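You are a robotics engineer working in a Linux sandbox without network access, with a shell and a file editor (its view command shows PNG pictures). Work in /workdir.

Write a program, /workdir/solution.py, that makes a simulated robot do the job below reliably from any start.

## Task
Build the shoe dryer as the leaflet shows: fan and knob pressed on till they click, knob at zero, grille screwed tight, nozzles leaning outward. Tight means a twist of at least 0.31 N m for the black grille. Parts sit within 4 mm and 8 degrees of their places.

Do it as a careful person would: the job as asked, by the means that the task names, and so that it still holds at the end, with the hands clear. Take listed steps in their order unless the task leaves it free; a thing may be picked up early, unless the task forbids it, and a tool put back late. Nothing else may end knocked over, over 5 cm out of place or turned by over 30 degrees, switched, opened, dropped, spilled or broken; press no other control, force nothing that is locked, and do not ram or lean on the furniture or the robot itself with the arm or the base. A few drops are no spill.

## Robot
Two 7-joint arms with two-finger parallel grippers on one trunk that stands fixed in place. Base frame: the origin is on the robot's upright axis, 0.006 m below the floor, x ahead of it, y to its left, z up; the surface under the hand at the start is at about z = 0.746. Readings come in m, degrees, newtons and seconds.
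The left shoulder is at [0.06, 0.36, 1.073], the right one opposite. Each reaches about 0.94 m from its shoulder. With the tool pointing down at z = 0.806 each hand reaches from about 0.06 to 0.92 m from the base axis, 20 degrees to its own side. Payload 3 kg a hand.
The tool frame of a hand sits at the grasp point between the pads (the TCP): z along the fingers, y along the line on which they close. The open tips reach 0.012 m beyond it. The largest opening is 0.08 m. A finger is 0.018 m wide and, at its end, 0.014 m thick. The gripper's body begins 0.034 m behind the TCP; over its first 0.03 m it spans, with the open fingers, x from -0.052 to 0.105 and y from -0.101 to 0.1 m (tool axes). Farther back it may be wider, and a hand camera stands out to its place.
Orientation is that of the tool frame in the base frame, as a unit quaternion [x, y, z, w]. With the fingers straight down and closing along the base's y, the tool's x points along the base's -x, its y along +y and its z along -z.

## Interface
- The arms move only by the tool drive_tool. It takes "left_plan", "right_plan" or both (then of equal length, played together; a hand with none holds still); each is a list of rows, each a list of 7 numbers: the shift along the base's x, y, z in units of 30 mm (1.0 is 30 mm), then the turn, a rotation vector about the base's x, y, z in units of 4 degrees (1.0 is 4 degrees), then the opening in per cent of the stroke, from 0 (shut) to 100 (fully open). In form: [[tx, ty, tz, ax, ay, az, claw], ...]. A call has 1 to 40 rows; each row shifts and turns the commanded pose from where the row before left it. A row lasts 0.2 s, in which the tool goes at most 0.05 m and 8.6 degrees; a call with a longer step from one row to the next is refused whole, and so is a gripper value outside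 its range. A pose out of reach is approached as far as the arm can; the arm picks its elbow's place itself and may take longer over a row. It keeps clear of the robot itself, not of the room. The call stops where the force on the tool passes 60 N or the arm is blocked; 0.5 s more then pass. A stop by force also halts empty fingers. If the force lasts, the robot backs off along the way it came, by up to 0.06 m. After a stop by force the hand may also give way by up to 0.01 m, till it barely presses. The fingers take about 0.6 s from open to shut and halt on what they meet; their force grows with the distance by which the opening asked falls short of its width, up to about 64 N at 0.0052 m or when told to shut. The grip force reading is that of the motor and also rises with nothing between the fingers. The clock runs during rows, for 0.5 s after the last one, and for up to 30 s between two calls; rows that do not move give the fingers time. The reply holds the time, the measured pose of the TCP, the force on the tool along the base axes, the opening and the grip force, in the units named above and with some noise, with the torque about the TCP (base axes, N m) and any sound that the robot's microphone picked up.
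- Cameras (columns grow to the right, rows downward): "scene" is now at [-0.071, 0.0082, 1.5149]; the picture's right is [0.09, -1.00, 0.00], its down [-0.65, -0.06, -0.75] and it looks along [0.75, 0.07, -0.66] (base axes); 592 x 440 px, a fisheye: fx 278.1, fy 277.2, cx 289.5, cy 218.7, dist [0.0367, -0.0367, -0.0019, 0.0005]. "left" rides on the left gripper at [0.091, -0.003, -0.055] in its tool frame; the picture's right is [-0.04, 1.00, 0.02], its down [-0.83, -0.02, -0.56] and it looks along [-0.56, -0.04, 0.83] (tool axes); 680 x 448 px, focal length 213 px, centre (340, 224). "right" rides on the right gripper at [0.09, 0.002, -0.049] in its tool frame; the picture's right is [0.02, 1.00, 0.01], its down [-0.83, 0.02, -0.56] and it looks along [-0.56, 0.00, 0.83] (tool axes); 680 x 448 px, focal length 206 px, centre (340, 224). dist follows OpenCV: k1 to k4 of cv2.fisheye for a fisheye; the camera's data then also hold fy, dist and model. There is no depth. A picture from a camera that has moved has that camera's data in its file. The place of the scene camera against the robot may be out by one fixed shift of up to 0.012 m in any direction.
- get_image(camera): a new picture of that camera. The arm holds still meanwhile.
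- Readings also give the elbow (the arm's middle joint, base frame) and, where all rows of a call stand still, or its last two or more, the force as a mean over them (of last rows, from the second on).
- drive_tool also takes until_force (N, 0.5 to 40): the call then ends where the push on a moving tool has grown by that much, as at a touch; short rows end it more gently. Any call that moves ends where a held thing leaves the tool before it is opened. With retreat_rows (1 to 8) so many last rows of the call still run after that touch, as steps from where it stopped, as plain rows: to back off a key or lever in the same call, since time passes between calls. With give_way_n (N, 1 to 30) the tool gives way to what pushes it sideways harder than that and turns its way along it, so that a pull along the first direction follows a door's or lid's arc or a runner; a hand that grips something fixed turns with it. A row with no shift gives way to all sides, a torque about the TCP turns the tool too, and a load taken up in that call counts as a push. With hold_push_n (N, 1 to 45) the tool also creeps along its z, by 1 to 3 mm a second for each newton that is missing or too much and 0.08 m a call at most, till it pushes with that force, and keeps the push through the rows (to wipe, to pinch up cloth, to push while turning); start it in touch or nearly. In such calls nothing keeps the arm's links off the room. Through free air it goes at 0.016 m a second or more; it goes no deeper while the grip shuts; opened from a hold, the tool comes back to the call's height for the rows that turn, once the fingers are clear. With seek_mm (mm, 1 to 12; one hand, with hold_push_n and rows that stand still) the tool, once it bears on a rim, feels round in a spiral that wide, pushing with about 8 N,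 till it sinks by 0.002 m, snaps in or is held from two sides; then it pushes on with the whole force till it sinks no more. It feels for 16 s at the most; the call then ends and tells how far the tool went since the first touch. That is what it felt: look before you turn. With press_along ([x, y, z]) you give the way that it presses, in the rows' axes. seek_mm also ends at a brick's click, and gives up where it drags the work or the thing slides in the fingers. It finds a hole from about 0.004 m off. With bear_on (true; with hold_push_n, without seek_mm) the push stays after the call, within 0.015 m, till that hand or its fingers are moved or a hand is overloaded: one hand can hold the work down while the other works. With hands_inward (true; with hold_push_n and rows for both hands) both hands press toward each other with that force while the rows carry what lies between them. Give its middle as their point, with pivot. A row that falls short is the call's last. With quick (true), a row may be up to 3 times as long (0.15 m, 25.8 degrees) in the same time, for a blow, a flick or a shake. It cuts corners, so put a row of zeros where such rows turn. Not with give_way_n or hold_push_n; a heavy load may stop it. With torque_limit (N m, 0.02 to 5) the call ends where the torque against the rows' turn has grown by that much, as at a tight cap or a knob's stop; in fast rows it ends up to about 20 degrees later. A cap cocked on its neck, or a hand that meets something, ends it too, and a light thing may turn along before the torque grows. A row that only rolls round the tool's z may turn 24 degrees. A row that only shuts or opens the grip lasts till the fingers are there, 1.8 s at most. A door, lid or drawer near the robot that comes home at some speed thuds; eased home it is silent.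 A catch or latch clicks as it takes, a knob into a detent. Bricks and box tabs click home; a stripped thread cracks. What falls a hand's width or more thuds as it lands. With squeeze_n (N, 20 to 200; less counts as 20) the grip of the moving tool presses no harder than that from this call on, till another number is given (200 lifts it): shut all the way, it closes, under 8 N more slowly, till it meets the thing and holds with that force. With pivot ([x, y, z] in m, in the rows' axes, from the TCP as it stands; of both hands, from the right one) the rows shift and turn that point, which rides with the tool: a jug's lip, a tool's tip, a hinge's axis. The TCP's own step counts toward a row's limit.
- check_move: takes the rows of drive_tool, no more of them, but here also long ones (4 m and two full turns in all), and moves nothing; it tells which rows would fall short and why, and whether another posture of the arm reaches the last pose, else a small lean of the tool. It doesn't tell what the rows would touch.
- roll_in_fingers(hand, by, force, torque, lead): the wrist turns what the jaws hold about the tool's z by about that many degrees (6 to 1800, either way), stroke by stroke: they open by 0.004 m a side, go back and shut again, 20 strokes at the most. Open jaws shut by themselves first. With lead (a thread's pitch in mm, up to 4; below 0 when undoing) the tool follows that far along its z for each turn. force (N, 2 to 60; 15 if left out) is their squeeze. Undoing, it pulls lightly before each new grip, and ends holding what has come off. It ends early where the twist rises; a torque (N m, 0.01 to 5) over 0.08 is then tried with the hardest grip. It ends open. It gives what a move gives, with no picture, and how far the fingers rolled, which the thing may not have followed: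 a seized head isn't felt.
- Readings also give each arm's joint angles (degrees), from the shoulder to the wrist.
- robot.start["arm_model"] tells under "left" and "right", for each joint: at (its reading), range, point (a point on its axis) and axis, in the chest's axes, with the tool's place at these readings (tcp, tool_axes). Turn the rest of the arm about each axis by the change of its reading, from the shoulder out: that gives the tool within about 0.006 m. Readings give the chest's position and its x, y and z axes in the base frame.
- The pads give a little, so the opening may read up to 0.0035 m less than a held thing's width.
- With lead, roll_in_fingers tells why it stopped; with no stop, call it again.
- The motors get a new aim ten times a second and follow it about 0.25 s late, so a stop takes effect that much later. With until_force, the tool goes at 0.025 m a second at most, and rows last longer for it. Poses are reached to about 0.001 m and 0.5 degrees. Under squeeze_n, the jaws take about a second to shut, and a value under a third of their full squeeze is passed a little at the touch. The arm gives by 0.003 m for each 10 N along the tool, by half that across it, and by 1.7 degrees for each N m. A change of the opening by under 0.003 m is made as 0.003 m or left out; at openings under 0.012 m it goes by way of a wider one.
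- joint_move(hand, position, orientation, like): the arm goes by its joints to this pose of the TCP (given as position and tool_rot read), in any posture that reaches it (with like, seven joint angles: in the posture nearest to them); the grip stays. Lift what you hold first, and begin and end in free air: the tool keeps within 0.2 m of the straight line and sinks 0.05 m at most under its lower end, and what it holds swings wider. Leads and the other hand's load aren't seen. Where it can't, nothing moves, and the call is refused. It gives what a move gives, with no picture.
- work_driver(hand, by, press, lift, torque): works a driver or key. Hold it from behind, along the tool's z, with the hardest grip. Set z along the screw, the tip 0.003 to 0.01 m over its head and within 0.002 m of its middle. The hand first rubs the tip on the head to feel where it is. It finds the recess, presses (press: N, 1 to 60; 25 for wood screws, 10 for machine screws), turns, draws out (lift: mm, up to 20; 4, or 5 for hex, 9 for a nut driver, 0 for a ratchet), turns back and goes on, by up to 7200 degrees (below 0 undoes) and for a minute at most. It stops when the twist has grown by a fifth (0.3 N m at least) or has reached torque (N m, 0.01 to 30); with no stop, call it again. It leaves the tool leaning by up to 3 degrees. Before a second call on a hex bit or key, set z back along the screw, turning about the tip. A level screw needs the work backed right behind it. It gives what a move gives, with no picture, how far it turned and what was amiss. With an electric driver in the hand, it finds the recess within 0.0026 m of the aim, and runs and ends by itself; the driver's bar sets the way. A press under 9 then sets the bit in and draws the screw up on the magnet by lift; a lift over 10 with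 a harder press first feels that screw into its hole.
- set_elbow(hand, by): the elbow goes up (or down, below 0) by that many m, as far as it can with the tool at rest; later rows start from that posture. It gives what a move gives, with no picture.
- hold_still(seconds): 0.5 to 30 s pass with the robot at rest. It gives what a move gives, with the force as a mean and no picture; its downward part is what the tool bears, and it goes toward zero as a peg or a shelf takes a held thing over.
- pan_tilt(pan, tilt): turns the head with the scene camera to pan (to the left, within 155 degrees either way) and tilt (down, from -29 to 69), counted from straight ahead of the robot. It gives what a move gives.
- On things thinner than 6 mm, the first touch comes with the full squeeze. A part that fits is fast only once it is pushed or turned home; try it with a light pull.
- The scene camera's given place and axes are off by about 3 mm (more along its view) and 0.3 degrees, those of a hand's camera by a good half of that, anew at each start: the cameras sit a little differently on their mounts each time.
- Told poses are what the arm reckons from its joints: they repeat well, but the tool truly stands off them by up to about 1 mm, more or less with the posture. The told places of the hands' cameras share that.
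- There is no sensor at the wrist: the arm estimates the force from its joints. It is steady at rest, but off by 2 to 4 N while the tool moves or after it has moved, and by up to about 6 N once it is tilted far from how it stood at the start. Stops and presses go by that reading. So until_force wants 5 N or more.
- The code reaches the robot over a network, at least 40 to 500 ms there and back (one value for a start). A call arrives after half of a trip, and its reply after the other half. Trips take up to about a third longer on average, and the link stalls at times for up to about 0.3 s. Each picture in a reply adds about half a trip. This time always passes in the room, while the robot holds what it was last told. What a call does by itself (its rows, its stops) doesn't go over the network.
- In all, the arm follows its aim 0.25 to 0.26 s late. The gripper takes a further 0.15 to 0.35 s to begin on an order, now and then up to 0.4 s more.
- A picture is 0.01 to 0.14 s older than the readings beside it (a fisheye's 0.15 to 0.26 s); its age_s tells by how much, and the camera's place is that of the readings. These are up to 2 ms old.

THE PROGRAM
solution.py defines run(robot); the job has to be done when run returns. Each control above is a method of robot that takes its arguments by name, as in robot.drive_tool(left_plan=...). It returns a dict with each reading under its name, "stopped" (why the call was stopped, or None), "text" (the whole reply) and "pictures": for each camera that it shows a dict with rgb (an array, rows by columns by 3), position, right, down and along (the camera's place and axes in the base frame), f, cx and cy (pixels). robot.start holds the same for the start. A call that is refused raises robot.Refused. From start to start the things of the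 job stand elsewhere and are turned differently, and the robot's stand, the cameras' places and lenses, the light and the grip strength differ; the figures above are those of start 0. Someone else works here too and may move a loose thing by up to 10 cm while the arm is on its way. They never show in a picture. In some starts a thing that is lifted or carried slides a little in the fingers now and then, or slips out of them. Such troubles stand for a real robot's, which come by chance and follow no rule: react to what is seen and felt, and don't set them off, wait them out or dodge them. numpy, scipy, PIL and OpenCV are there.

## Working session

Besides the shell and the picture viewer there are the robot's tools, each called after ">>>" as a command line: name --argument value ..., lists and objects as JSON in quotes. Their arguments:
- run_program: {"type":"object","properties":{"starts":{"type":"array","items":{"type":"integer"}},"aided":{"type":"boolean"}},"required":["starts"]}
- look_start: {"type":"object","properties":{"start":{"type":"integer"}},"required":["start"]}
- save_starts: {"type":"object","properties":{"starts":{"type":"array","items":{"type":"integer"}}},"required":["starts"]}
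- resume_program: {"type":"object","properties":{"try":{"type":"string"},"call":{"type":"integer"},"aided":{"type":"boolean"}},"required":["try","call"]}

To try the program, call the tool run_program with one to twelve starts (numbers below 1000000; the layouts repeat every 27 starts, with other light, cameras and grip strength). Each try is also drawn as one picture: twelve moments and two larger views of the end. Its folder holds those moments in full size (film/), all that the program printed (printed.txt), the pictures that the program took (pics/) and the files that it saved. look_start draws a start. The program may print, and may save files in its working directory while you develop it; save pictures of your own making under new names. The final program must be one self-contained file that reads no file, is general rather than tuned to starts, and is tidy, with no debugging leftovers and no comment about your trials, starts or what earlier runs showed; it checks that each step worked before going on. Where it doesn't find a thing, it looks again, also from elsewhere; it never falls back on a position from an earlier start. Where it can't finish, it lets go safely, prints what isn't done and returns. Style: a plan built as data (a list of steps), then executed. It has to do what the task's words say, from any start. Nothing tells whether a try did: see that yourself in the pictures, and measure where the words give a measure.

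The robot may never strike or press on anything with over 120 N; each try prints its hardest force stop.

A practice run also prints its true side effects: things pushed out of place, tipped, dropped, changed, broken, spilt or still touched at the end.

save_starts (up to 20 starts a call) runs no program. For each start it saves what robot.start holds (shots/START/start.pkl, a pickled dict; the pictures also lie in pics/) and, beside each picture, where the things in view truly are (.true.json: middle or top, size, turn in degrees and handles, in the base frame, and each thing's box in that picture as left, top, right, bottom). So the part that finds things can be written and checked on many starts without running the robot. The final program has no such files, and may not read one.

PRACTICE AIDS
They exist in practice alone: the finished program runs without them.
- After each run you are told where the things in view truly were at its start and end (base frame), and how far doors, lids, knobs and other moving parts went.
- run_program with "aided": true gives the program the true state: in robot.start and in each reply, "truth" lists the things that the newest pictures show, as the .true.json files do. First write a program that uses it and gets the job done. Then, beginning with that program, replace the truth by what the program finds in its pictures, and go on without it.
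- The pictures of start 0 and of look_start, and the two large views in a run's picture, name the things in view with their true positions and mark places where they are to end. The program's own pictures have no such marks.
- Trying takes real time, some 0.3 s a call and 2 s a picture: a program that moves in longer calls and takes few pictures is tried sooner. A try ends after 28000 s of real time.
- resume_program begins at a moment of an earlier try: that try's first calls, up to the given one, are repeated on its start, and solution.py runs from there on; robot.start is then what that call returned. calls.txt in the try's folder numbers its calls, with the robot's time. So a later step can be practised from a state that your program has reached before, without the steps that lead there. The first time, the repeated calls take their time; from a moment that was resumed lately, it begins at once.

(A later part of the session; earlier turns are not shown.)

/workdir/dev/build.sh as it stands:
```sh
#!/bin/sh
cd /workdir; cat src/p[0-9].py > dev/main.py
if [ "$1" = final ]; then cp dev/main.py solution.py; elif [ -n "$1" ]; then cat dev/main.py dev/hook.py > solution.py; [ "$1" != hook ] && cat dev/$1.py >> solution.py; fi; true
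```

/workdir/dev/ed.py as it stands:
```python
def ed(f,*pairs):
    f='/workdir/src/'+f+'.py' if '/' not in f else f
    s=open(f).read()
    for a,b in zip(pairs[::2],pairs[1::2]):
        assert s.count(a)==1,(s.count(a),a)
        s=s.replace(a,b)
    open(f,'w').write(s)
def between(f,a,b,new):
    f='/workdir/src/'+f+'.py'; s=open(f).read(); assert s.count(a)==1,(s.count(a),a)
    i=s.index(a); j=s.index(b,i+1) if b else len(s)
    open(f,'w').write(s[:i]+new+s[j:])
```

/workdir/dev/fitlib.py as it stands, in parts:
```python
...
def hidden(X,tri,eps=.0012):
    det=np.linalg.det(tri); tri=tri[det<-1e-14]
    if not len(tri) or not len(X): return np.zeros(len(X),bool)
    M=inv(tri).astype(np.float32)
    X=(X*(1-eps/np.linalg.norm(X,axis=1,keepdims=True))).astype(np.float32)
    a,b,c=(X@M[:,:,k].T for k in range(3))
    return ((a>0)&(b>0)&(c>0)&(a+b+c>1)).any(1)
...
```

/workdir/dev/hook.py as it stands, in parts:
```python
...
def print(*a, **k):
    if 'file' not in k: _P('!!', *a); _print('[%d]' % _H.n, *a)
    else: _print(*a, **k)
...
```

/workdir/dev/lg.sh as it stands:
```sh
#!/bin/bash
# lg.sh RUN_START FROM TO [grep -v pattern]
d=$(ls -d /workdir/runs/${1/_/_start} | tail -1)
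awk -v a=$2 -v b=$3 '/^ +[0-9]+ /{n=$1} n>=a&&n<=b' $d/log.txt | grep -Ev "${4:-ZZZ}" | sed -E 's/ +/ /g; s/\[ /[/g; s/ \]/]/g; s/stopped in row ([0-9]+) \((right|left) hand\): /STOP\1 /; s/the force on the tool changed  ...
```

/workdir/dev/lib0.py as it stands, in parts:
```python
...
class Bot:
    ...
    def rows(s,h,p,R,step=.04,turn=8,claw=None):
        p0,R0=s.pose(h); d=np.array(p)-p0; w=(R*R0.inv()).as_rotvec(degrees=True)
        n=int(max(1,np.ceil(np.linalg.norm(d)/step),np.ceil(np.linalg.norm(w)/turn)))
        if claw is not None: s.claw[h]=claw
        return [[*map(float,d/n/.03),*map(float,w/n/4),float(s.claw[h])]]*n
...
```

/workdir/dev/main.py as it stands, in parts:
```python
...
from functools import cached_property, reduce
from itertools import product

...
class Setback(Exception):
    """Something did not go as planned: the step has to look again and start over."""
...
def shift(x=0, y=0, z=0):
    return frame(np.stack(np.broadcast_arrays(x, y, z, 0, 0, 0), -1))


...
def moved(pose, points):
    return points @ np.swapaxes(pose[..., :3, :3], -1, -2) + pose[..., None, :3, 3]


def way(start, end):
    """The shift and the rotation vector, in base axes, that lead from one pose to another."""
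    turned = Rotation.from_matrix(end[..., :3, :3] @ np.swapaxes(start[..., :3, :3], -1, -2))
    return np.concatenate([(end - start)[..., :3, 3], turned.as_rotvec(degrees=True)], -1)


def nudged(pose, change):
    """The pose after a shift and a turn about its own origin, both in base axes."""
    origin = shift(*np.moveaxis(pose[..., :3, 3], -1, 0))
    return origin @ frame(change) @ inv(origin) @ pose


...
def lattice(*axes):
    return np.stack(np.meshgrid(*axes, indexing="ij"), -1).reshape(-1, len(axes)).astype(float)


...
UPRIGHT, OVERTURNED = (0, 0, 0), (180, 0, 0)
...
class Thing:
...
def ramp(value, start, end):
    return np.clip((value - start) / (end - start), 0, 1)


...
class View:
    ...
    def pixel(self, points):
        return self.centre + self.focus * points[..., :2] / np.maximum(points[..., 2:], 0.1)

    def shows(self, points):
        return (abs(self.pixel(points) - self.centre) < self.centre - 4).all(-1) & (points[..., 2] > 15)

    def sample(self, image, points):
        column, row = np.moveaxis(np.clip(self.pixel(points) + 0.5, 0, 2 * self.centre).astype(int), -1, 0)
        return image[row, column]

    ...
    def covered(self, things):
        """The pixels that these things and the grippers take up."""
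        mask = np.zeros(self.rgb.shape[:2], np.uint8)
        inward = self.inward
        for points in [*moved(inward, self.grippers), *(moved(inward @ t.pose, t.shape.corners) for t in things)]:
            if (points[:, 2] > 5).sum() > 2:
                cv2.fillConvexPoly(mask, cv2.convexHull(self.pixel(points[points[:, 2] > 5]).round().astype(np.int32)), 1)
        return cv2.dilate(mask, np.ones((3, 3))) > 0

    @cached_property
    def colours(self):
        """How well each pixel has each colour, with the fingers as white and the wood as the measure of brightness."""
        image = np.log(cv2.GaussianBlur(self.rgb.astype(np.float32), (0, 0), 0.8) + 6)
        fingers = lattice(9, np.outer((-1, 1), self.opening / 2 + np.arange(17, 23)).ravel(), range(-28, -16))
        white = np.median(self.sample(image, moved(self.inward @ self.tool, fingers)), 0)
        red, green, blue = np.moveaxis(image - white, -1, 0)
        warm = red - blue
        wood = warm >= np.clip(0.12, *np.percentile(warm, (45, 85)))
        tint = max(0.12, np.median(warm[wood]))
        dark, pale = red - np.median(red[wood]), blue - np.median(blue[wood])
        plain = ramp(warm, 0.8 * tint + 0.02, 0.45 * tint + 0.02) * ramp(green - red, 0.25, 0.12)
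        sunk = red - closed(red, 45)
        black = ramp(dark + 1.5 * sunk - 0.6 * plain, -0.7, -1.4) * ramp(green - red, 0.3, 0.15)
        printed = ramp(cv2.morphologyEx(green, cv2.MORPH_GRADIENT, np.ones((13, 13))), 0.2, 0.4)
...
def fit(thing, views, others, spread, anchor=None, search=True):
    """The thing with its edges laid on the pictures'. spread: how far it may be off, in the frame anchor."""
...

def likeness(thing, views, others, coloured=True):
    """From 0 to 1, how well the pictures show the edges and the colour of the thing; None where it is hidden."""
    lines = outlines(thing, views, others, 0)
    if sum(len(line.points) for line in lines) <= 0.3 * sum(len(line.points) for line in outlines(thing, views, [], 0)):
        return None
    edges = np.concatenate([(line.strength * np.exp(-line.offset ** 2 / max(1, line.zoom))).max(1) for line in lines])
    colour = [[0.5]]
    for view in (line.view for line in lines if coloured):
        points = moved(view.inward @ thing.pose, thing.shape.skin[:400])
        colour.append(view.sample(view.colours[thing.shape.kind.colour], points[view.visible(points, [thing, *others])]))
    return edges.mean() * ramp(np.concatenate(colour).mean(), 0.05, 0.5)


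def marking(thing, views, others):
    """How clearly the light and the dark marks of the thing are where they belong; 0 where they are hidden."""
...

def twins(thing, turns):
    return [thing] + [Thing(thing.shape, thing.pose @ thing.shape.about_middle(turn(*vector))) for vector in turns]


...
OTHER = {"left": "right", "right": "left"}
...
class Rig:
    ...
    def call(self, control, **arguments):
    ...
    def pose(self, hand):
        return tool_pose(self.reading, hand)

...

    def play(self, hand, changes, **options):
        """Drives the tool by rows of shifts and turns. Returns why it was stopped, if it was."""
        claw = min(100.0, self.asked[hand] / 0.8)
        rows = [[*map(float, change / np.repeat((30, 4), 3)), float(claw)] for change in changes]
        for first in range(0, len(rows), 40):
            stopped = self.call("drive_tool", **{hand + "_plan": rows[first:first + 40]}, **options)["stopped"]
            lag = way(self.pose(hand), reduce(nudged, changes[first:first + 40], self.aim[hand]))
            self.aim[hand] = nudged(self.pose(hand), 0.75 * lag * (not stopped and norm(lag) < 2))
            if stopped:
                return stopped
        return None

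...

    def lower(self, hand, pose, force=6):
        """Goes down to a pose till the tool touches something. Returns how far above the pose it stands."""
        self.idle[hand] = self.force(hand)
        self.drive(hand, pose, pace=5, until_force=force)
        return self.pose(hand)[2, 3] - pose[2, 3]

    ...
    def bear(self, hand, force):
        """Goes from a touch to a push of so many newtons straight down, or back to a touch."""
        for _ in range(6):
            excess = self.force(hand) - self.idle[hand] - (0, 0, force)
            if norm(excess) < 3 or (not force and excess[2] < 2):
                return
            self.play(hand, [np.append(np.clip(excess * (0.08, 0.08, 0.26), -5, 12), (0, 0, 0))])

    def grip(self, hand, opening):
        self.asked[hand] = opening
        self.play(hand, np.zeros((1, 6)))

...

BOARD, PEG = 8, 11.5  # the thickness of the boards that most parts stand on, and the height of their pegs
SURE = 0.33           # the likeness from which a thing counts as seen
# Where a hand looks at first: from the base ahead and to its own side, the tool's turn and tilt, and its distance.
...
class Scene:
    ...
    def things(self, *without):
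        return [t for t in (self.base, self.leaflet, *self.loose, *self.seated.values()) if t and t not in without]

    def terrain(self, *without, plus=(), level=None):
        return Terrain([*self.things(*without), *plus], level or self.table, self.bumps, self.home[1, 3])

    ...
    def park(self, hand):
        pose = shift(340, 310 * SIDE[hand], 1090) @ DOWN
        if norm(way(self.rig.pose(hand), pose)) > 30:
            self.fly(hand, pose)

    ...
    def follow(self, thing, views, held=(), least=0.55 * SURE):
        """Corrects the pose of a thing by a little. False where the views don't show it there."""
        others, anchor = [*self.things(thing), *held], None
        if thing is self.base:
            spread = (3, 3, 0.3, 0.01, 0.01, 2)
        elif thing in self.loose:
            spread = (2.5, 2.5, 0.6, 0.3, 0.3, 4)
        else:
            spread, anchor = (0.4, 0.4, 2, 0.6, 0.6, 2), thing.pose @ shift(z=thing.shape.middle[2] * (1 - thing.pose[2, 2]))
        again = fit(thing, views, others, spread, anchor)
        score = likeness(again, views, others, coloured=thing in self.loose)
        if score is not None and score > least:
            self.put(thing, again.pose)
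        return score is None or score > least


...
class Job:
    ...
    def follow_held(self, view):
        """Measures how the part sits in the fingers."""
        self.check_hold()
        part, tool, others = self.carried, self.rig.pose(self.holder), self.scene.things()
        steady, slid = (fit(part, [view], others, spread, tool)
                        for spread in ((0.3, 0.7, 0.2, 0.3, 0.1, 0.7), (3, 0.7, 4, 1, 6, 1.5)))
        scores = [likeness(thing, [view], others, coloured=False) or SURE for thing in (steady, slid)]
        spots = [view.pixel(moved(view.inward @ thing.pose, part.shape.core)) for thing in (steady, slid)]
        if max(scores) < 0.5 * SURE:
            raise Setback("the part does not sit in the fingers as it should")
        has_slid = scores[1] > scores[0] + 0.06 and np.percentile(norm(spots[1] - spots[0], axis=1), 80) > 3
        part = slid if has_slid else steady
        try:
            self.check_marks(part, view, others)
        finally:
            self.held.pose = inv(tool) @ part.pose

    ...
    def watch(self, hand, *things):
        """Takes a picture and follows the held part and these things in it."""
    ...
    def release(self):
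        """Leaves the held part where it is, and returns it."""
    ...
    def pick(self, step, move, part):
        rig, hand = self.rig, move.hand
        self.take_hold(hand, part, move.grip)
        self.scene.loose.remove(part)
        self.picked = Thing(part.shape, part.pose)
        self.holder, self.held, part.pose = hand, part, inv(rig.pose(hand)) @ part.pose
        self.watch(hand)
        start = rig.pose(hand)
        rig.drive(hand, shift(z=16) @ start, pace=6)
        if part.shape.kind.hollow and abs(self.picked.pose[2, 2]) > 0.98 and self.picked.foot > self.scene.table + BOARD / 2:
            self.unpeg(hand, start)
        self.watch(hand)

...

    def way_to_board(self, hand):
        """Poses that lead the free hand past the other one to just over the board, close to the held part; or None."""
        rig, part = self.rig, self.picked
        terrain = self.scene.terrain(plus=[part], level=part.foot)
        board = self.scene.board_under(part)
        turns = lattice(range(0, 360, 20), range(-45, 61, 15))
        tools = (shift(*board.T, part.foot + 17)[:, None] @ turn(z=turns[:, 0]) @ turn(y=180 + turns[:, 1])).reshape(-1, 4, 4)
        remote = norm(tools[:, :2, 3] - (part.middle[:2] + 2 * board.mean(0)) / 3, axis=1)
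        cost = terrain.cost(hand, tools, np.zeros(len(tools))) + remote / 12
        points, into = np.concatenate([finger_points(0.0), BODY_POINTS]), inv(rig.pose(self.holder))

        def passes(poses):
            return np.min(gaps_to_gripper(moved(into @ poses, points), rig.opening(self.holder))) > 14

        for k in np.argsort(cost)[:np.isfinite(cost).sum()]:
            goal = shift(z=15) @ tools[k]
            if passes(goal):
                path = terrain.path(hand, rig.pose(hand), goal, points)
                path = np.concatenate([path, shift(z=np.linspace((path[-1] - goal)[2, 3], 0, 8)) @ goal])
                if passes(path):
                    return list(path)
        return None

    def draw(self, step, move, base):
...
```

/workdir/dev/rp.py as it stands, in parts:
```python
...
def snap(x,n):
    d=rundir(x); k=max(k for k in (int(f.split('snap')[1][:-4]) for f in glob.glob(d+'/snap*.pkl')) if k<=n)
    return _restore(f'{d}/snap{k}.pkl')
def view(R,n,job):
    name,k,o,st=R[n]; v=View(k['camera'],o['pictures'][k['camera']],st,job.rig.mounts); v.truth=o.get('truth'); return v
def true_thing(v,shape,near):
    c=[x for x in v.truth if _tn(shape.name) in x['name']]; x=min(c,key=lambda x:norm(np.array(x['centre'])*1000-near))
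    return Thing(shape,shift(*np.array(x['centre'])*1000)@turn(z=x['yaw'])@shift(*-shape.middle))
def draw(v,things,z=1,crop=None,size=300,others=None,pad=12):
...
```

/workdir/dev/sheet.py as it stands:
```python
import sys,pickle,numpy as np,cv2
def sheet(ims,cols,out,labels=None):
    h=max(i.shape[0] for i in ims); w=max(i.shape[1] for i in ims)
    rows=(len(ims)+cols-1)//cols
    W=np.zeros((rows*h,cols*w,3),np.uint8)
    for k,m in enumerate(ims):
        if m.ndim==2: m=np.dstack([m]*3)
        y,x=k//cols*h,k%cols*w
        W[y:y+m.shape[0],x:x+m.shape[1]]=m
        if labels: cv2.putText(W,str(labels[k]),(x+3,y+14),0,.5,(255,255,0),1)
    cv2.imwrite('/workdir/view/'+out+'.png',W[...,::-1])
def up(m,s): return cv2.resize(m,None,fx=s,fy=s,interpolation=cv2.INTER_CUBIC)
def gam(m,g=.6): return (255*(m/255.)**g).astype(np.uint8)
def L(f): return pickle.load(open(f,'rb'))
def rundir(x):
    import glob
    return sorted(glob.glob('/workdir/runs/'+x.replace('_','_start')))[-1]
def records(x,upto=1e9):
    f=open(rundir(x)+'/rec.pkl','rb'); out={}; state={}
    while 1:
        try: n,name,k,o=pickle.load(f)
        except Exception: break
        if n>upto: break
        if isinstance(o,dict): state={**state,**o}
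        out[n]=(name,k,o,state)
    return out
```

```bash
cd /workdir/dev && python3 - <<'E'
from sheet import *
R=records('021_10',470)
for n in (387,388,397,410,419,442,443,444,445,446,447,448):
    name,k,o,st=R[n]; h='left' if 'left_plan' in k or k.get('hand')=='left' else 'right'
    print(n,name,h,np.round(np.sum(k.get(h+'_plan',[[0]*7]),0)[:6]*[30,30,30,4,4,4]),o['left_position'],o['left_joint angles'],o['right_position'],[l[48:330] for l in o['text'].split('\n') if 'out of reach' in l])
E
```

```text
387 drive_tool left [ 311. -506. -304.   -5.  -14.  -40.] [0.6704, -0.0703, 0.9623] [39.2, 35.7, -4.9, 86.3, 2.8, 47.0, 3.7] [0.8317, -0.2085, 0.867] [' arm can: row 15 (row 15: the arm would meet the other arm; short by 0.022 m and 1.0 degrees)']
388 drive_tool left [ -16. -103. -168.   -2.   -3.   -8.] [0.6694, -0.071, 0.96] [39.3, 35.8, -4.8, 86.6, 2.7, 46.7, 3.8] [0.8317, -0.208, 0.8668] [' arm can: row 1 (row 1: the arm would meet the other arm; short by 0.003 m and 0.0 degrees)']
397 drive_tool left [-331.  381.  164.    3.   11.   30.] [0.6644, -0.1096, 0.8858] [40.7, 44.8, -3.4, 83.0, 2.0, 40.0, 3.7] [0.8319, -0.2084, 0.8846] [' arm can: row 3 (row 3: the arm would meet the other arm; short by 0.014 m and 1.0 degrees)']
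410 drive_tool left [ 0.  1. 30. -0. -0.  0.] [0.6637, -0.1361, 0.8353] [41.3, 52.6, -2.3, 77.3, 1.7, 37.1, 3.6] [0.8307, -0.2115, 0.8849] [' arm can: row 2 (row 2: the arm would meet the other arm; short by 0.015 m and 1.0 degrees)']
419 drive_tool right [-51. 165.  33.  -0.  -0.  11.] [0.6638, -0.1354, 0.8352] [41.1, 52.5, -2.2, 77.5, 1.8, 36.8, 3.5] [0.8246, -0.1726, 0.9072] ['e arm can: row 1 (row 1: the arm would meet the other arm; short by 0.01 m and 1.0 degrees)']
442 drive_tool right [-58. -84. 121.  -0.   1.   0.] [0.6638, -0.1356, 0.835] [41.2, 52.5, -2.2, 77.5, 1.8, 36.8, 3.5] [0.7499, -0.051, 1.0402] ['e arm can: row 3 (row 3: the arm would meet the other arm; short by 0.005 m and 0.0 degrees)']
443 drive_tool right [-149. -134.  113.    0.    2.    0.] [0.6639, -0.1354, 0.835] [41.1, 52.5, -2.2, 77.5, 1.8, 36.8, 3.5] [0.7513, -0.0516, 1.0407] ['e arm can: row 1 (row 1: the arm would meet the other arm; short by 0.039 m and 0.0 degrees)']
444 drive_tool right [-283. -207.  113.    0.    3.    0.] [0.6639, -0.1354, 0.835] [41.1, 52.5, -2.2, 77.5, 1.8, 36.8, 3.5] [0.7513, -0.0516, 1.0408] ['e arm can: row 1 (row 1: the arm would meet the other arm; short by 0.038 m and 0.0 degrees)']
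445 drive_tool right [-411. -258.   56.    0.    4.    0.] [0.6639, -0.1354, 0.835] [41.1, 52.5, -2.2, 77.5, 1.8, 36.8, 3.5] [0.7513, -0.0516, 1.0408] ['e arm can: row 1 (row 1: the arm would meet the other arm; short by 0.04 m and 0.0 degrees)']
446 drive_tool right [-411. -258.   49.    0.    4.    0.] [0.6639, -0.1354, 0.835] [41.1, 52.5, -2.2, 77.5, 1.8, 36.8, 3.5] [0.7513, -0.0516, 1.0408] ['e arm can: row 1 (row 1: the arm would meet the other arm; short by 0.029 m and 0.0 degrees)']
447 drive_tool right [-411. -258.   49.    0.    4.    0.] [0.6639, -0.1354, 0.835] [41.1, 52.5, -2.2, 77.5, 1.8, 36.8, 3.5] [0.7513, -0.0516, 1.0408] ['e arm can: row 1 (row 1: the arm would meet the other arm; short by 0.029 m and 0.0 degrees)']
448 drive_tool right [-411. -258.   49.    0.    4.    0.] [0.6639, -0.1354, 0.835] [41.1, 52.5, -2.2, 77.5, 1.8, 36.8, 3.5] [0.7513, -0.0516, 1.0408] ['e arm can: row 1 (row 1: the arm would meet the other arm; short by 0.029 m and 0.0 degrees)']
```

```bash
cd /workdir/dev && cat > t8.py <<'E'
from rp import *
import re
def test(a,b,part,things):
    pts=part.pose[:3,3]*(1,1,0)+lattice(range(-60,61),range(-60,61),part.foot)
    def grain(v):
        g=np.log(v.light.mean(2)+.002); return np.clip(cv2.GaussianBlur(g,(0,0),1)-cv2.GaussianBlur(g,(0,0),2.5),-.012,.012)
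    ga,gb=grain(a),grain(b); pa,pb=moved(a.inward,pts),moved(b.inward,pts)
    cov=cv2.dilate(a.covered([part]).astype(np.uint8),np.ones((13,13)))>0
    ok=a.shows(pa)&a.shows(pb)&~a.sample(cov,pa)&~a.sample(cov,pb)&(norm(a.pixel(pa)-a.pixel(pb),axis=1)>2)
    c=lambda x,y:np.corrcoef(x[ok],y[ok])[0,1]
    return '%.2f/%.2f'%(c(a.sample(ga,pa),b.sample(gb,pb)),c(a.sample(ga,pa),b.sample(gb,pa)))
def one(x,R,i,j,sx=None):
    job=snap(sx or x,i); a,b=view(R,i,job),view(R,j,job)
    if not job.scene.loose: return ''
    part=min(job.scene.loose,key=lambda t:norm(t.middle-a.tool[:3,3]))
    if norm(part.middle-a.tool[:3,3])>70 or not part.shape.kind.hollow: return ''
    return f'{part.shape.name[0]}{i}:'+test(a,b,part,job.scene.things())
for x in sys.argv[1:]:
    R=records(x); out=[]
    n=[int(m) for m in re.findall(r'(\d+) img \w+ pick/watch',open(rundir(x)+'/log.txt').read())]
    for i,j in zip(n,n[1:]):
        if j-i<6: out.append(one(x,R,i,j))
    print(x,*filter(None,out))
for x in ('015_10','016_10','017_10','018_10'):
    R=records(x); print(x,[(n,round(R[n][3]['left_position'][2]*1000)) for n in R if R[n][0]=='get_image' and 289<n<312])
E
python3 t8.py 019_26 020_8 020_12 020_19 021_9 021_5 021_19 021_22 021_13 021_6 2>&1 | tail -20
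```

```text
019_26 l283:0.75/-0.03 l305:0.77/0.03 n328:0.60/0.25 n350:0.44/0.04 s383:0.67/-0.05 s404:0.61/-0.13 n430:0.69/0.03 n454:0.54/-0.02
020_8 l324:0.76/-0.06 l346:0.60/0.05 n376:0.20/-0.12 n400:0.43/0.01 s432:0.58/-0.06 s456:0.34/-0.07 n487:0.46/-0.05 n510:0.55/0.01
020_12 l343:0.75/0.11 l370:0.80/-0.05 n401:0.59/0.02 n434:0.64/-0.06 s462:0.67/-0.10 s526:0.15/0.06 n582:0.44/-0.10 n605:0.50/0.05
020_19 l392:0.60/-0.06 l420:0.67/-0.19 n451:0.42/-0.04 n475:0.46/-0.03 n603:0.48/0.04 s633:0.56/-0.07 s656:0.49/0.09 n687:0.41/0.04
021_9 l331:0.79/-0.07 n415:0.34/0.02 n438:0.60/0.04 s586:0.34/0.02 s612:0.35/0.03 s703:0.32/-0.02 s836:0.55/-0.09 s2277:0.11/0.01 n2358:0.52/0.02 n2450:0.79/0.27 s2495:0.43/0.06
021_5 l407:0.68/-0.03 s494:0.52/0.01 l516:0.62/0.03 s838:0.38/0.06 s865:0.50/0.02 n897:0.51/0.14 n953:0.43/0.06
021_19 l443:0.63/0.08 n531:0.46/0.05 n788:0.40/0.08 n813:0.44/-0.02 n1009:0.38/-0.01
021_22 l381:0.49/-0.06 n461:0.44/-0.03
021_13 l334:0.80/0.03 n675:0.57/-0.12 n722:0.40/0.20 s844:0.23/-0.06 s892:0.41/-0.12
021_6 n310:0.61/-0.09 n918:0.69/-0.06 n941:0.48/0.04 s977:0.44/0.04
015_10 [(294, 886), (299, 825), (304, 844), (310, 1025)]
016_10 []
017_10 []
018_10 [(290, 825), (292, 825), (294, 828), (296, 830), (298, 831), (300, 833), (302, 836), (304, 837), (306, 837), (308, 839), (310, 842)]
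```

```bash
cd /workdir/dev && sed -i '/^for x in (.015_10/,$d' t8.py && cat >> t8.py <<'E'
print(one('015_10',records('015_10'),299,304))
R=records('018_10'); print([one('018_10',R,292,j,'015_10') for j in (302,306,310,312)])
E
sed -i 's/if j-i<6:/if j-i<40 and abs(R[j][3][R[j][1]["camera"]+"_position"][2]-R[i][3][R[j][1]["camera"]+"_position"][2]-.017)<.003:/' t8.py; python3 t8.py 021_22 021_19 021_13 021_2 021_1 021_4; cd ..; W=150 dev/lg.sh 021_22 492 522 'img |follow base|/bear|travel' | cut -c1-150| head -22
```

```text
021_22 l381:0.49/-0.06 l405:0.07/0.01 n493:0.54/-0.04 s550:0.52/-0.01 s664:0.02/0.12
021_19 l384:0.14/0.09 l443:0.63/0.08 n476:0.26/-0.06 s561:0.06/-0.00 s645:0.50/0.17 s871:0.51/-0.03 n1009:0.38/-0.01
021_13 l334:0.80/0.03 l356:0.77/-0.00 n503:-0.03/0.00 n675:0.57/-0.12 n722:0.40/0.20 s755:0.53/0.10 s844:0.23/-0.06 s892:0.41/-0.12
021_2 n255:0.38/0.10 l358:0.30/0.07 l462:0.48/-0.03 l492:0.66/0.02
021_1 n214:0.09/0.18
021_4 n265:0.69/0.21 l568:0.60/-0.05 l627:0.20/0.05
n299:-0.00/0.26
['n292:0.04/0.35', 'n292:0.06/0.32', 'n292:0.00/0.27', 'n292:0.08/0.23']
 492 t705 L take_hold/close_on/grip 1 [0. 0. 0.] -> [687.9 456.7 814.2] F [1. -0.1 0.8] Tz 0.0 w43.3 E43
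 held nozzle 0.43 0.46 [0. 0.1 -0. -0.2 -0. -0.1] err [-0. -1.3 0.1] yaw 1 tilt 0.3/0
 494 t706 L pick/drive 3 [0. 0.1 15.6] -> [687.4 457.2 829.6] F [3.3 1.7 -0.3] Tz 0.13 w43.3 E42
 495 t708 L pick/unpeg/drive 5 [3.4 1.2 -8.9] until_force=12 -> [691.3 457.5 821.2] F [1.5 -0.3 1.2] Tz 0.15 w43.3 E42
 496 t709 L unpeg/lower/drive 2 [-0. 0.1 -7.] until_force=10 -> [691.1 457.7 814.5] F [2.9 -0.6 0.2] Tz -0.09 w43.3 E43
 short 0.3
 497 t710 R pick/unpeg/grip 1 [0. 0. 0.] -> [340.1 -310.3 1090.2] F [0. -1.3 0.6] Tz -0.1 w0.0 E55
 498 t716 R pick/unpeg/drive 29 [262.1 620.9 -315.4] -> [659.7 228.8 897.3] F [1.8 -0.5 -1.2] Tz -0.11 w0.0 E44 right hand out of reach, approached as
 499 t717 R unpeg/lower/drive 37 [-57.6 81.9 -152.6] until_force=6 -> [659.8 228.6 897.8] F [0.9 -0.7 -0.5] Tz -0.06 w0.0 E44 right hand out of reach,
 short 153.1
 506 t724 L pick/unpeg/drive 6 [0. 0.1 17.9] -> [691.2 457.8 831.7] F [1. -0.1 0.9] Tz -0.02 w43.3 E41
 507 t733 R pick/unpeg/drive 40 [-236.8 -495. 258.2] -> [422.3 -265.7 1125.7] F [-0.8 -1.2 0.6] Tz 0.07 w0.0 E39
 508 t735 R pick/unpeg/drive 4 [-82.1 -43.9 -30.5] -> [339.9 -309.9 1095.5] F [-0.2 0.6 -1.3] Tz -0.07 w0.0 E58
 509 t736 L pick/unpeg/drive 5 [-3.3 -1.2 -10.9] until_force=12 -> [688.2 456.4 821.] F [2.1 -0.2 0.6] Tz -0.04 w43.3 E42
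 510 t738 L unpeg/lower/drive 2 [-0.1 0.1 -7.] until_force=10 -> [688.2 456.8 815.] F [2.3 -0.1 0.3] Tz -0.02 w43.3 E44
 short 0.8
 511 t739 R pick/unpeg/grip 1 [0. 0. 0.] -> [340.1 -309.7 1095.8] F [-0.1 0.9 -0.8] Tz -0.07 w0.0 E58
 512 t744 R pick/unpeg/drive 29 [262. 620.7 -320.8] -> [661.6 225.2 904.3] F [-0.4 -0.5 1.] Tz -0.06 w0.0 E45 right hand out of reach, approached as f
 513 t745 R unpeg/lower/drive 39 [-59.5 85.5 -159.6] until_force=6 -> [661.4 225.8 903.1] F [-0.5 -0.8 -1.] Tz 0.04 w0.0 E44 right hand out of reach, 
 short 158.4
 520 t752 L pick/unpeg/drive 6 [-0.1 -0. 17.8] -> [688.4 456.9 832.2] F [3.1 -0.8 -0.4] Tz 0.0 w43.3 E43
 521 t761 R pick/unpeg/drive 40 [-239.1 -491.1 257.7] -> [422.5 -265. 1131.3] F [0.8 0.7 -0.4] Tz 0.03 w0.0 E38
```

```bash
cd /workdir && grep -n "ROUTE" runs/021_start1/log.txt | sed -n 4,5p; W=160 dev/lg.sh 021_1 243 261 'img |follow base|/bear' | tail -14; echo; W=150 dev/lg.sh 021_22 575 625 'img |follow base|/bear|travel' | head -24; echo; grep -h -A3 "SURVEY" runs/021_start24/log.txt | cut -c1-200 | head -3;  grep -h "fan" runs/021_start{24,10,0}/log.txt | grep -v "STEP\|!!" | cut -c1-120 | sed -n '1,7p'; grep -h "follow fan\|search fan" runs/021_start0/log.txt | head -6
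```

```text
290:  ROUTE nozzle [753.6 369.9 794.5] pick left g67 lean0 set_down left g67 lean0
 251 t394 L travel/reach/drive 9 [-204.2 -146.5 -78.5] -> [629.1 130. 911.8] F [10. 47.7 11.7] Tz -0.41 w42.1 E268 left hand out of reach, approached as far as 
 252 t394 L travel/reach/drive 9 [-204.2 -146.5 -78.5] -> [629.1 130. 911.8] F [9.9 47.6 11.7] Tz -0.41 w42.1 E268 left hand out of reach, approached as far as 
 held nozzle 0.56 0.61 [-0.1 -0.2 -0.1 0. -0. 0.2] err [0. -0.4 0.6] yaw 0 tilt 2.0/2
 254 t396 L set_down/reach/drive 14 [-204.1 -146.4 -89.6] -> [629.1 130. 911.8] F [10. 47.7 11.6] Tz -0.43 w42.1 E268 left hand out of reach, approached as far 
 255 t396 L set_down/reach/drive 14 [-204.1 -146.4 -89.6] -> [629.1 130. 911.8] F [10.1 47.7 11.6] Tz -0.42 w42.1 E268 left hand out of reach, approached as far
 256 t397 L set_down/reach/drive 14 [-204.1 -146.4 -89.6] -> [629.1 130. 911.8] F [10. 47.7 11.6] Tz -0.4 w42.1 E268 left hand out of reach, approached as far a
 257 t398 L set_down/lower/drive 40 [-148.4 -106.5 -81.2] until_force=6 -> [629.1 130. 911.8] F [10.2 47.7 11.7] Tz -0.4 w42.1 E268 left hand out of reach, appr
 258 t399 L set_down/lower/drive 15 [-55.7 -39.9 -30.4] until_force=6 -> [629.1 130. 911.8] F [10.1 47.6 11.6] Tz -0.39 w42.1 E268 left hand out of reach, appro
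 short 111.6
 259 t400 L release/lift_off/grip 1 [0. 0. 0.] -> [629. 130. 912.2] F [9. 47.7 12.6] Tz -0.35 w52.3 E268
 260 t401 L release/lift_off/drive 6 [-0.1 -0. 60.7] -> [628. 129.5 920.5] F [9.5 45.6 3.3] Tz 0.16 w52.3 E274 left hand out of reach, approached as far as the 
 follow nozzle 0.0 [0. 0. 0. 0. 0. 0.] err [-203.7 -139.4 48.2] yaw 7 tilt 0.0/0 LOST
!! knob: the nozzle is not where it was
== STEP knob 1 call 261 t 401.4 cpu 43

 579 t841 R pick/unpeg/drive 6 [-0.2 0.1 18.] -> [846.4 -300.4 819.4] F [0.7 0.7 -1.4] Tz -0.13 w36.0 E62
 580 t842 L pick/unpeg/drive 40 [-75.2 84.8 1.1] -> [643.7 -160.9 978.3] F [3.2 -0.4 2.5] Tz -0.18 w0.0 E38 left hand out of reach, approached as far 
 581 t844 L pick/unpeg/drive 7 [-72.6 95.4 11.4] -> [571.2 -65.6 989.2] F [3.1 -1.8 1.5] Tz -0.12 w0.0 E33
 582 t845 R pick/unpeg/drive 1 [-0. -0. 0.1] -> [846.4 -300.6 819.5] F [0.1 0.5 -1.8] Tz -0.08 w36.0 E62
 held short duct 0.49 0.49 [-0.1 -0.3 -0.1 0. 0. -0.1] err [-0.5 -0.4 0.5] yaw -0 tilt 0.2/0
 held short duct 0.44 0.45 [0.3 -0.2 0.2 0. 0. -0.] err [-0.7 0.4 0.7] yaw 0 tilt 0.1/0
 590 t854 R insert/reach/drive 36 [-193.9 205.1 -209.6] -> [782.2 -120. 1086.9] F [1.4 0.4 -2.] Tz -0.09 w36.0 E51 right hand out of reach, approached
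 591 t854 R insert/reach/drive 36 [-193.9 205.1 -209.6] -> [782.2 -120. 1086.9] F [1.5 0.3 -1.9] Tz -0.09 w36.0 E51 right hand out of reach, approache
 592 t856 R insert/reach/drive 36 [-193.9 205.1 -209.6] -> [782.2 -120. 1086.9] F [1.5 0.4 -2.] Tz -0.09 w36.0 E51 right hand out of reach, approached
 held short duct 0.46 0.46 [0.1 -0. 0. -0. 0. -0.1] err [-0.8 0.4 0.6] yaw 0 tilt 0.1/0
 594 t857 R insert/reach/drive 36 [-193.8 205.1 -209.6] -> [782.2 -120. 1086.9] F [1.4 0.3 -1.9] Tz -0.08 w36.0 E51 right hand out of reach, approache
 595 t858 R insert/reach/drive 36 [-193.8 205.1 -209.6] -> [782.2 -120. 1086.9] F [1.5 0.5 -1.9] Tz -0.08 w36.0 E51 right hand out of reach, approache
 596 t859 R insert/reach/drive 36 [-193.8 205.1 -209.6] -> [782.2 -120. 1086.9] F [1.7 0.3 -2.] Tz -0.09 w36.0 E51 right hand out of reach, approached
 597 t860 R insert/lower/drive 40 [-103.4 109.4 -129.3] until_force=6 -> [782.2 -120. 1086.9] F [1.5 0.4 -2.] Tz -0.09 w36.0 E51 right hand out of rea
 598 t860 R insert/lower/drive 35 [-90.5 95.7 -113.2] until_force=6 -> [782.2 -120. 1086.9] F [1.6 0.2 -2.] Tz -0.08 w36.0 E51 right hand out of reach
 short 242.5
 599 t873 R insert/push 3 [0. 0. 0.] hold_push_n=6.0 seek_mm=4 -> [782.4 -120.6 1006.9] F [-0.8 -0.3 -1.1] Tz 0.0 w36.0 E120
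 600 t878 R insert/drive 26 [0. 0. -129.6] until_force=8 -> [782.8 -120.9 910.4] F [0.4 -1.1 0.9] Tz -0.03 w36.0 E146 STOP22 force
 held short duct 0.47 0.47 [0.1 0.5 0.1 -0.1 0. -0.] err [0. 0.1 0.1] yaw 0 tilt 0.4/1
 602 t880 R insert/reach/drive 29 [-193.9 206. -33.1] -> [780.3 -117.6 911.4] F [0.2 -0.8 2.6] Tz -0.08 w36.0 E145 right hand out of reach, approached
 603 t880 R insert/reach/drive 29 [-191.4 202.7 -34.1] -> [779.8 -117.5 911.3] F [-0.1 -0.5 3.2] Tz -0.07 w36.0 E145 right hand out of reach, approach
 604 t881 R insert/reach/drive 29 [-190.9 202.6 -34.] -> [779.8 -117.4 911.3] F [0. -0.7 3.2] Tz -0.08 w36.0 E145 right hand out of reach, approached 
 605 t882 R insert/lower/drive 40 [-131.7 139.7 -46.1] until_force=6 -> [779.8 -117.4 911.3] F [0. -0.9 3.2] Tz -0.07 w36.0 E145 right hand out of rea
 606 t883 R insert/lower/drive 18 [-59.3 62.9 -20.8] until_force=6 -> [779.8 -117.4 911.3] F [0.2 -0.7 3.1] Tz -0.07 w36.0 E145 right hand out of reac

  SURVEY scale 0.9706 table 749.3 [-0.4  1.6  2.6 -0.2  0.1  0.2] [-0.2 -0.5  0.8  0.   0.  -0.1] []
  ROUTE fan [640.   64.7 770. ] pick left g8 lean0 insert left g8 lean0
  66 t110 R fly/travel/drive  4 [-58.3 -80.8  78.3] -> [ 644.8 -105.9 1111.3] F [ 0.2  0.  -0.6] Tz 0.02 w80.1 E0
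      search fan (array([640. ,  64.7, 770. ]), 'err [ 0.  -0.3  0. ] yaw 3 tilt 0.0/0')
  ROUTE fan [640.   64.7 770. ] pick left g8 lean0 insert left g8 lean0
      follow fan 0.59 [ 0.6  0.5  0.1  0.1 -0.1 -0.2] err [0.6 0.3 0.1] yaw 3 tilt 0.1/0 
      follow fan 0.07 [0. 0. 0. 0. 0. 0.] err [0.6 0.3 0.1] yaw 3 tilt 0.1/0 LOST
      follow fan 0.67 [-0.6 -0.1  0.3 -0.  -0.   0.3] err [0.  0.1 0.4] yaw 3 tilt 0.1/0 
  ROUTE fan [640.   65.1 770.4] pick left g8 lean0 insert left g8 lean0
      follow fan 0.6 [-0.   0.1 -0.1  0.   0.  -0.3] err [-0.   0.3  0.3] yaw 3 tilt 0.1/0 
      search fan (array([ 584.8, -151.3,  766.9]), 'err [-0.2 -0.3 -0.1] yaw 3 tilt 0.0/0')
      follow fan 0.02 [0. 0. 0. 0. 0. 0.] err [-18.2  57.7  -0.1] yaw 2 tilt 0.0/0 LOST
      follow fan 0.02 [0. 0. 0. 0. 0. 0.] err [-18.2  57.7  -0.1] yaw 2 tilt 0.0/0 LOST
      search fan (array([ 602.7, -209.5,  767.2]), 'err [-0.3 -0.5  0.2] yaw 4 tilt 0.0/0')
      follow fan 0.54 [ 0.5  0.   0.   0.1 -0.  -0.9] err [ 0.1 -0.5  0.3] yaw 3 tilt 0.1/0 
      follow fan 0.5 [ 0.6  0.1  0.   0.1  0.1 -0.1] err [ 0.8 -0.4  0.3] yaw 3 tilt 0.2/0 
```

```bash
cd /workdir/dev && python3 - <<'E'
from ed import *
ed('p2',"""def likeness(thing, views, others, coloured=True):
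    \"\"\"From 0 to 1, how well the pictures show the edges and the colour of the thing; None where it is hidden.\"\"\"""",
"""def likeness(thing, views, others, coloured=1):
    \"\"\"From 0 to 1, how well the pictures show the thing; None where it is hidden. coloured: how much its colour counts.\"\"\"""",
"edges.mean() * ramp(np.concatenate(colour).mean(), 0.05, 0.5)","edges.mean() * (1 - coloured * ramp(np.concatenate(colour).mean(), 0.5, 0.05))",
"def twins(thing, turns):",'''def ground_follows(part, before, after):
    """Whether the wood grain around the part's foot has moved with the camera from one view to the other."""
    ground = part.pose[:3, 3] * (1, 1, 0) + lattice(range(-60, 61), range(-60, 61), part.foot)
    old, new = (moved(view.inward, ground) for view in (before, after))
    bare = cv2.erode(np.uint8(~before.covered([part])), np.ones((13, 13))) > 0
    telling = (before.shows(old) & before.shows(new) & before.sample(bare, old) & before.sample(bare, new)
               & (norm(before.pixel(old) - before.pixel(new), axis=1) > 2))
    if telling.sum() < 500:
        return False
    followed, stayed = (np.corrcoef(before.sample(before.grain, old[telling]), after.sample(after.grain, points[telling]))[0, 1]
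                        for points in (old, new))
    return stayed < min(0.2, followed - 0.08)


def twins(thing, turns):''',
"""    @cached_property
    def colours(self):""","""    @cached_property
    def grain(self):
        shade = np.log(self.light.mean(2) + 0.002)
        return np.clip(cv2.GaussianBlur(shade, (0, 0), 1) - cv2.GaussianBlur(shade, (0, 0), 2.5), -0.012, 0.012)

    @cached_property
    def colours(self):""")
s=open('../src/p4.py').read().replace("coloured=False","coloured=0").replace("coloured=thing in self.loose","coloured=0.5 * (thing in self.loose)"); open('../src/p4.py','w').write(s)
ed('p4',"BOARD, PEG = 8, 11.5  # the thickness of the boards that most parts stand on, and the height of their pegs\nSURE = 0.33           #","BOARD = 8    # the thickness of the boards that most parts stand on\nSURE = 0.33  #")
between('p4',"    def play(self","    def lower(",'''    def rows(self, hand, changes):
        claw = float(min(100, self.asked[hand] / 0.8))
        return {hand + "_plan": [[*map(float, change / np.repeat((30, 4), 3)), claw] for change in changes]}

    def can_pass(self, hand, poses):
        poses = np.array([self.aim[hand], *poses])[np.linspace(0, len(poses), min(len(poses), 40) + 1).astype(int)]
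        return "short" not in self.call("check_move", **self.rows(hand, way(poses[:-1], poses[1:])))["text"]

    def play(self, hand, changes, **options):
        """Drives the tool by rows of shifts and turns. Returns why it was stopped or fell short, if it did."""
        for first in range(0, len(changes), 40):
            reply = self.call("drive_tool", **self.rows(hand, changes[first:first + 40]), **options)
            lag = way(self.pose(hand), reduce(nudged, changes[first:first + 40], self.aim[hand]))
            self.aim[hand] = nudged(self.pose(hand), 0.75 * lag * (not reply["stopped"] and norm(lag) < 2))
            if reply["stopped"] or ("out of reach" in reply["text"] and norm(lag) > 5):
                return reply["stopped"] or "out of reach"
        return None

    def drive(self, hand, *poses, pace=40, **options):
        """Drives the tool through the poses at so many mm a row."""
        poses = np.array([self.aim[hand], *poses])
        legs = way(poses[:-1], poses[1:])
        times = np.cumsum([0, *np.maximum(norm(legs[:, :3], axis=1) / pace, norm(legs[:, 3:], axis=1) / 8) + 1e-6])
        at = np.interp(np.linspace(0, times[-1], int(times[-1]) + 2), times, np.arange(len(poses)))
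        leg = np.minimum(at.astype(int), len(legs) - 1)
        stops = nudged(poses[leg], legs[leg] * (at - leg)[:, None])
        return self.play(hand, way(stops[:-1], stops[1:]), **options)

    def reach(self, hand, pose, pace=20, within=1.1):
        """Goes straight to a pose through free air, and makes up for what the arm falls short of it."""
        for _ in range(3):
            miss = way(self.pose(hand), pose)
            if norm(miss * np.repeat((1, 1.5), 3)) < within:
                return
            stopped = self.drive(hand, pose, pace=pace)
            if stopped and norm(way(self.pose(hand), pose)) > 4 + within:
                raise Setback(f"the {hand} arm stopped: {stopped}")

''')
between('p4',"""        self.watch(hand)
        start = rig.pose(hand)
        rig.drive(hand, shift(z=16)""","    def way_to_board",'''        start, before = rig.pose(hand), self.watch(hand)
        pegged = part.shape.kind.hollow and abs(self.picked.pose[2, 2]) > 0.98 and self.picked.foot > self.scene.table + BOARD / 2
        for lifted in shift(z=(16, 21, 26)) @ start:
            rig.reach(hand, lifted, pace=6, within=3)
            if not (ground_follows(self.picked, before, self.watch(hand)) and pegged):
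                return
            rig.lower(hand, start, 10)
            self.pull_off(hand, lifted)
        rig.lower(hand, start, 10)
        self.scene.loose.append(self.release())
        raise Setback("the part does not come off its peg")

    def pull_off(self, hand, lifted):
        """Pulls the held part off a tight peg while the other hand holds the board down."""
        rig, helper = self.rig, OTHER[hand]
        rig.grip(helper, 0)
        path = self.way_to_board(helper)
        if path:
            stopped = rig.drive(helper, *path, pace=25)
            if not stopped:
                rig.lower(helper, shift(z=-22 - BOARD) @ path[-1])
                rig.bear(helper, 45)
                rig.drive(hand, lifted, pace=3)
            reached = np.argmin([norm(way(rig.pose(helper), pose)) for pose in path])
            rig.drive(helper, *path[reached::-1], pace=25)
            self.scene.park(helper)

''')
ed('p4',"""        for k in np.argsort(cost)[:np.isfinite(cost).sum()]:
            goal = shift(z=15) @ tools[k]
            if passes(goal):
                path = terrain.path(hand, rig.pose(hand), goal, points)
                path = np.concatenate([path, shift(z=np.linspace((path[-1] - goal)[2, 3], 0, 8)) @ goal])
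                if passes(path):
                    return list(path)
        return None
""","""        def path_to(goal):
            path = terrain.path(hand, rig.pose(hand), goal, points)
            return [*path, *shift(z=np.linspace((path[-1] - goal)[2, 3], 0, 8)) @ goal]

        goals = filter(passes, shift(z=15) @ tools[np.argsort(cost)[:np.isfinite(cost).sum()]])
        return next((path for path in islice(filter(passes, map(path_to, goals)), 80) if rig.can_pass(hand, path)), None)
""")
ed('p1',"from itertools import product","from itertools import islice, product")
E
grep -rh "check_move" ../runs/*/calls.txt | head -3 | cut -c1-300; grep -rn "check_move" *.py ../runs/*/solution.py | grep -v "main.py" | head -3 | cut -c1-200; cd ..; awk '/== STEP second cartridge 0/,/== STEP second cartridge 2/' runs/021_start4/log.txt | grep -E "ROUTE|held|follow cart|!!|img" | cut -c1-140 | tail -24
```

```text
  ROUTE cartridge [ 643.2 -491.1  745.7] pick right g101 lean20 set_down right g101 lean70
  391 img right approach/watch/look
      follow cartridge 0.76 [ 0.9  0.6  0.1 -0.1  0.  -0.4] err [-0.   0.6 -0.2] yaw -0 tilt 89.9/90 
  395 img right approach/watch/look
      follow cartridge 0.69 [ 0.   0.   0.6 -0.   0.  -0.1] err [-0.1  0.6  0.5] yaw 0 tilt 89.8/90 
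  397 img right pick/watch/look
      held cartridge 0.58 0.57 [-0.   0.  -0.   0.   0.   0.2] err [-0.2  0.6  0.6] yaw -0 tilt 89.8/90
  399 img right pick/watch/look
      held cartridge 0.68 0.7 [ 0.  -0.3 -0.   0.   0.   0.1] err [-0.5  0.8  0.7] yaw 0 tilt 89.8/90
  403 img right set_down/watch/look
      held cartridge 0.74 0.79 [-0.4  0.8 -0.2 -0.  -0.  -0.3] err [-0.3  0.6 -1.1] yaw 0 tilt 0.3/0
  408 img right set_down/watch/look
      follow cartridge 0.82 [ 0.1  0.5 -0.  -0.1  0.  -0.1] err [-0.7  1.1 -0.3] yaw -0 tilt 0.1/0 
  ROUTE cartridge [472.3  11.1 757.7] pick right g40 lean0 insert right g40 lean0
  413 img right approach/watch/look
      follow cartridge 0.72 [ 0.4 -1.1 -0.1 -0.1  0.  -0.7] err [-0.3 -0.  -0.5] yaw 0 tilt 0.1/0 
  416 img right approach/watch/look
      follow cartridge 0.65 [ 0.7  0.3  0.   0.1 -0.  -1.3] err [ 0.4  0.2 -0.4] yaw 0 tilt 0.1/0 
  419 img right pick/watch/look
!! second cartridge: the cartridge is turned another way than it seemed
  ROUTE cartridge [471.9  11.3 757.5] pick left g645 lean20 hand_over right g148 lean78 insert right g148 lean0
  433 img left approach/watch/look
      follow cartridge 0.75 [-0.8  0.1  0.1  0.   0.  -0.3] err [ 0.1  0.4 -0.4] yaw -0 tilt 179.9/0 
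!! second cartridge: the cartridge is turned another way than it seemed
```

```bash
cd /workdir/dev && ./build.sh && cat > /tmp/m.py <<'E'
from rp import *
x='021_4'; R=records(x,500); job=snap(x,419); part=min(job.scene.loose+[Thing(job.held.shape,shift(472,11,733.5))],key=lambda t:norm(t.middle-(472,11,757)))
ims=[];lab=[]
for n in R:
    if R[n][0]=='get_image' and 402<n<482:
        v=view(R,n,job); t=true_thing(v,part.shape,(472,11,757)); t=fit(t,[v],[],(1,1,1,.3,.3,1)); u=twins(t,(OVERTURNED,))[1]
        ims.append(draw(v,[],crop=t,size=200)); lab.append('%d %.2f %.2f'%(n,marking(t,[v],[]),marking(u,[v],[])))
sheet(ims[:14],7,'a',lab)
E
python3 - < /tmp/m.py
```

```text
(no output)
```

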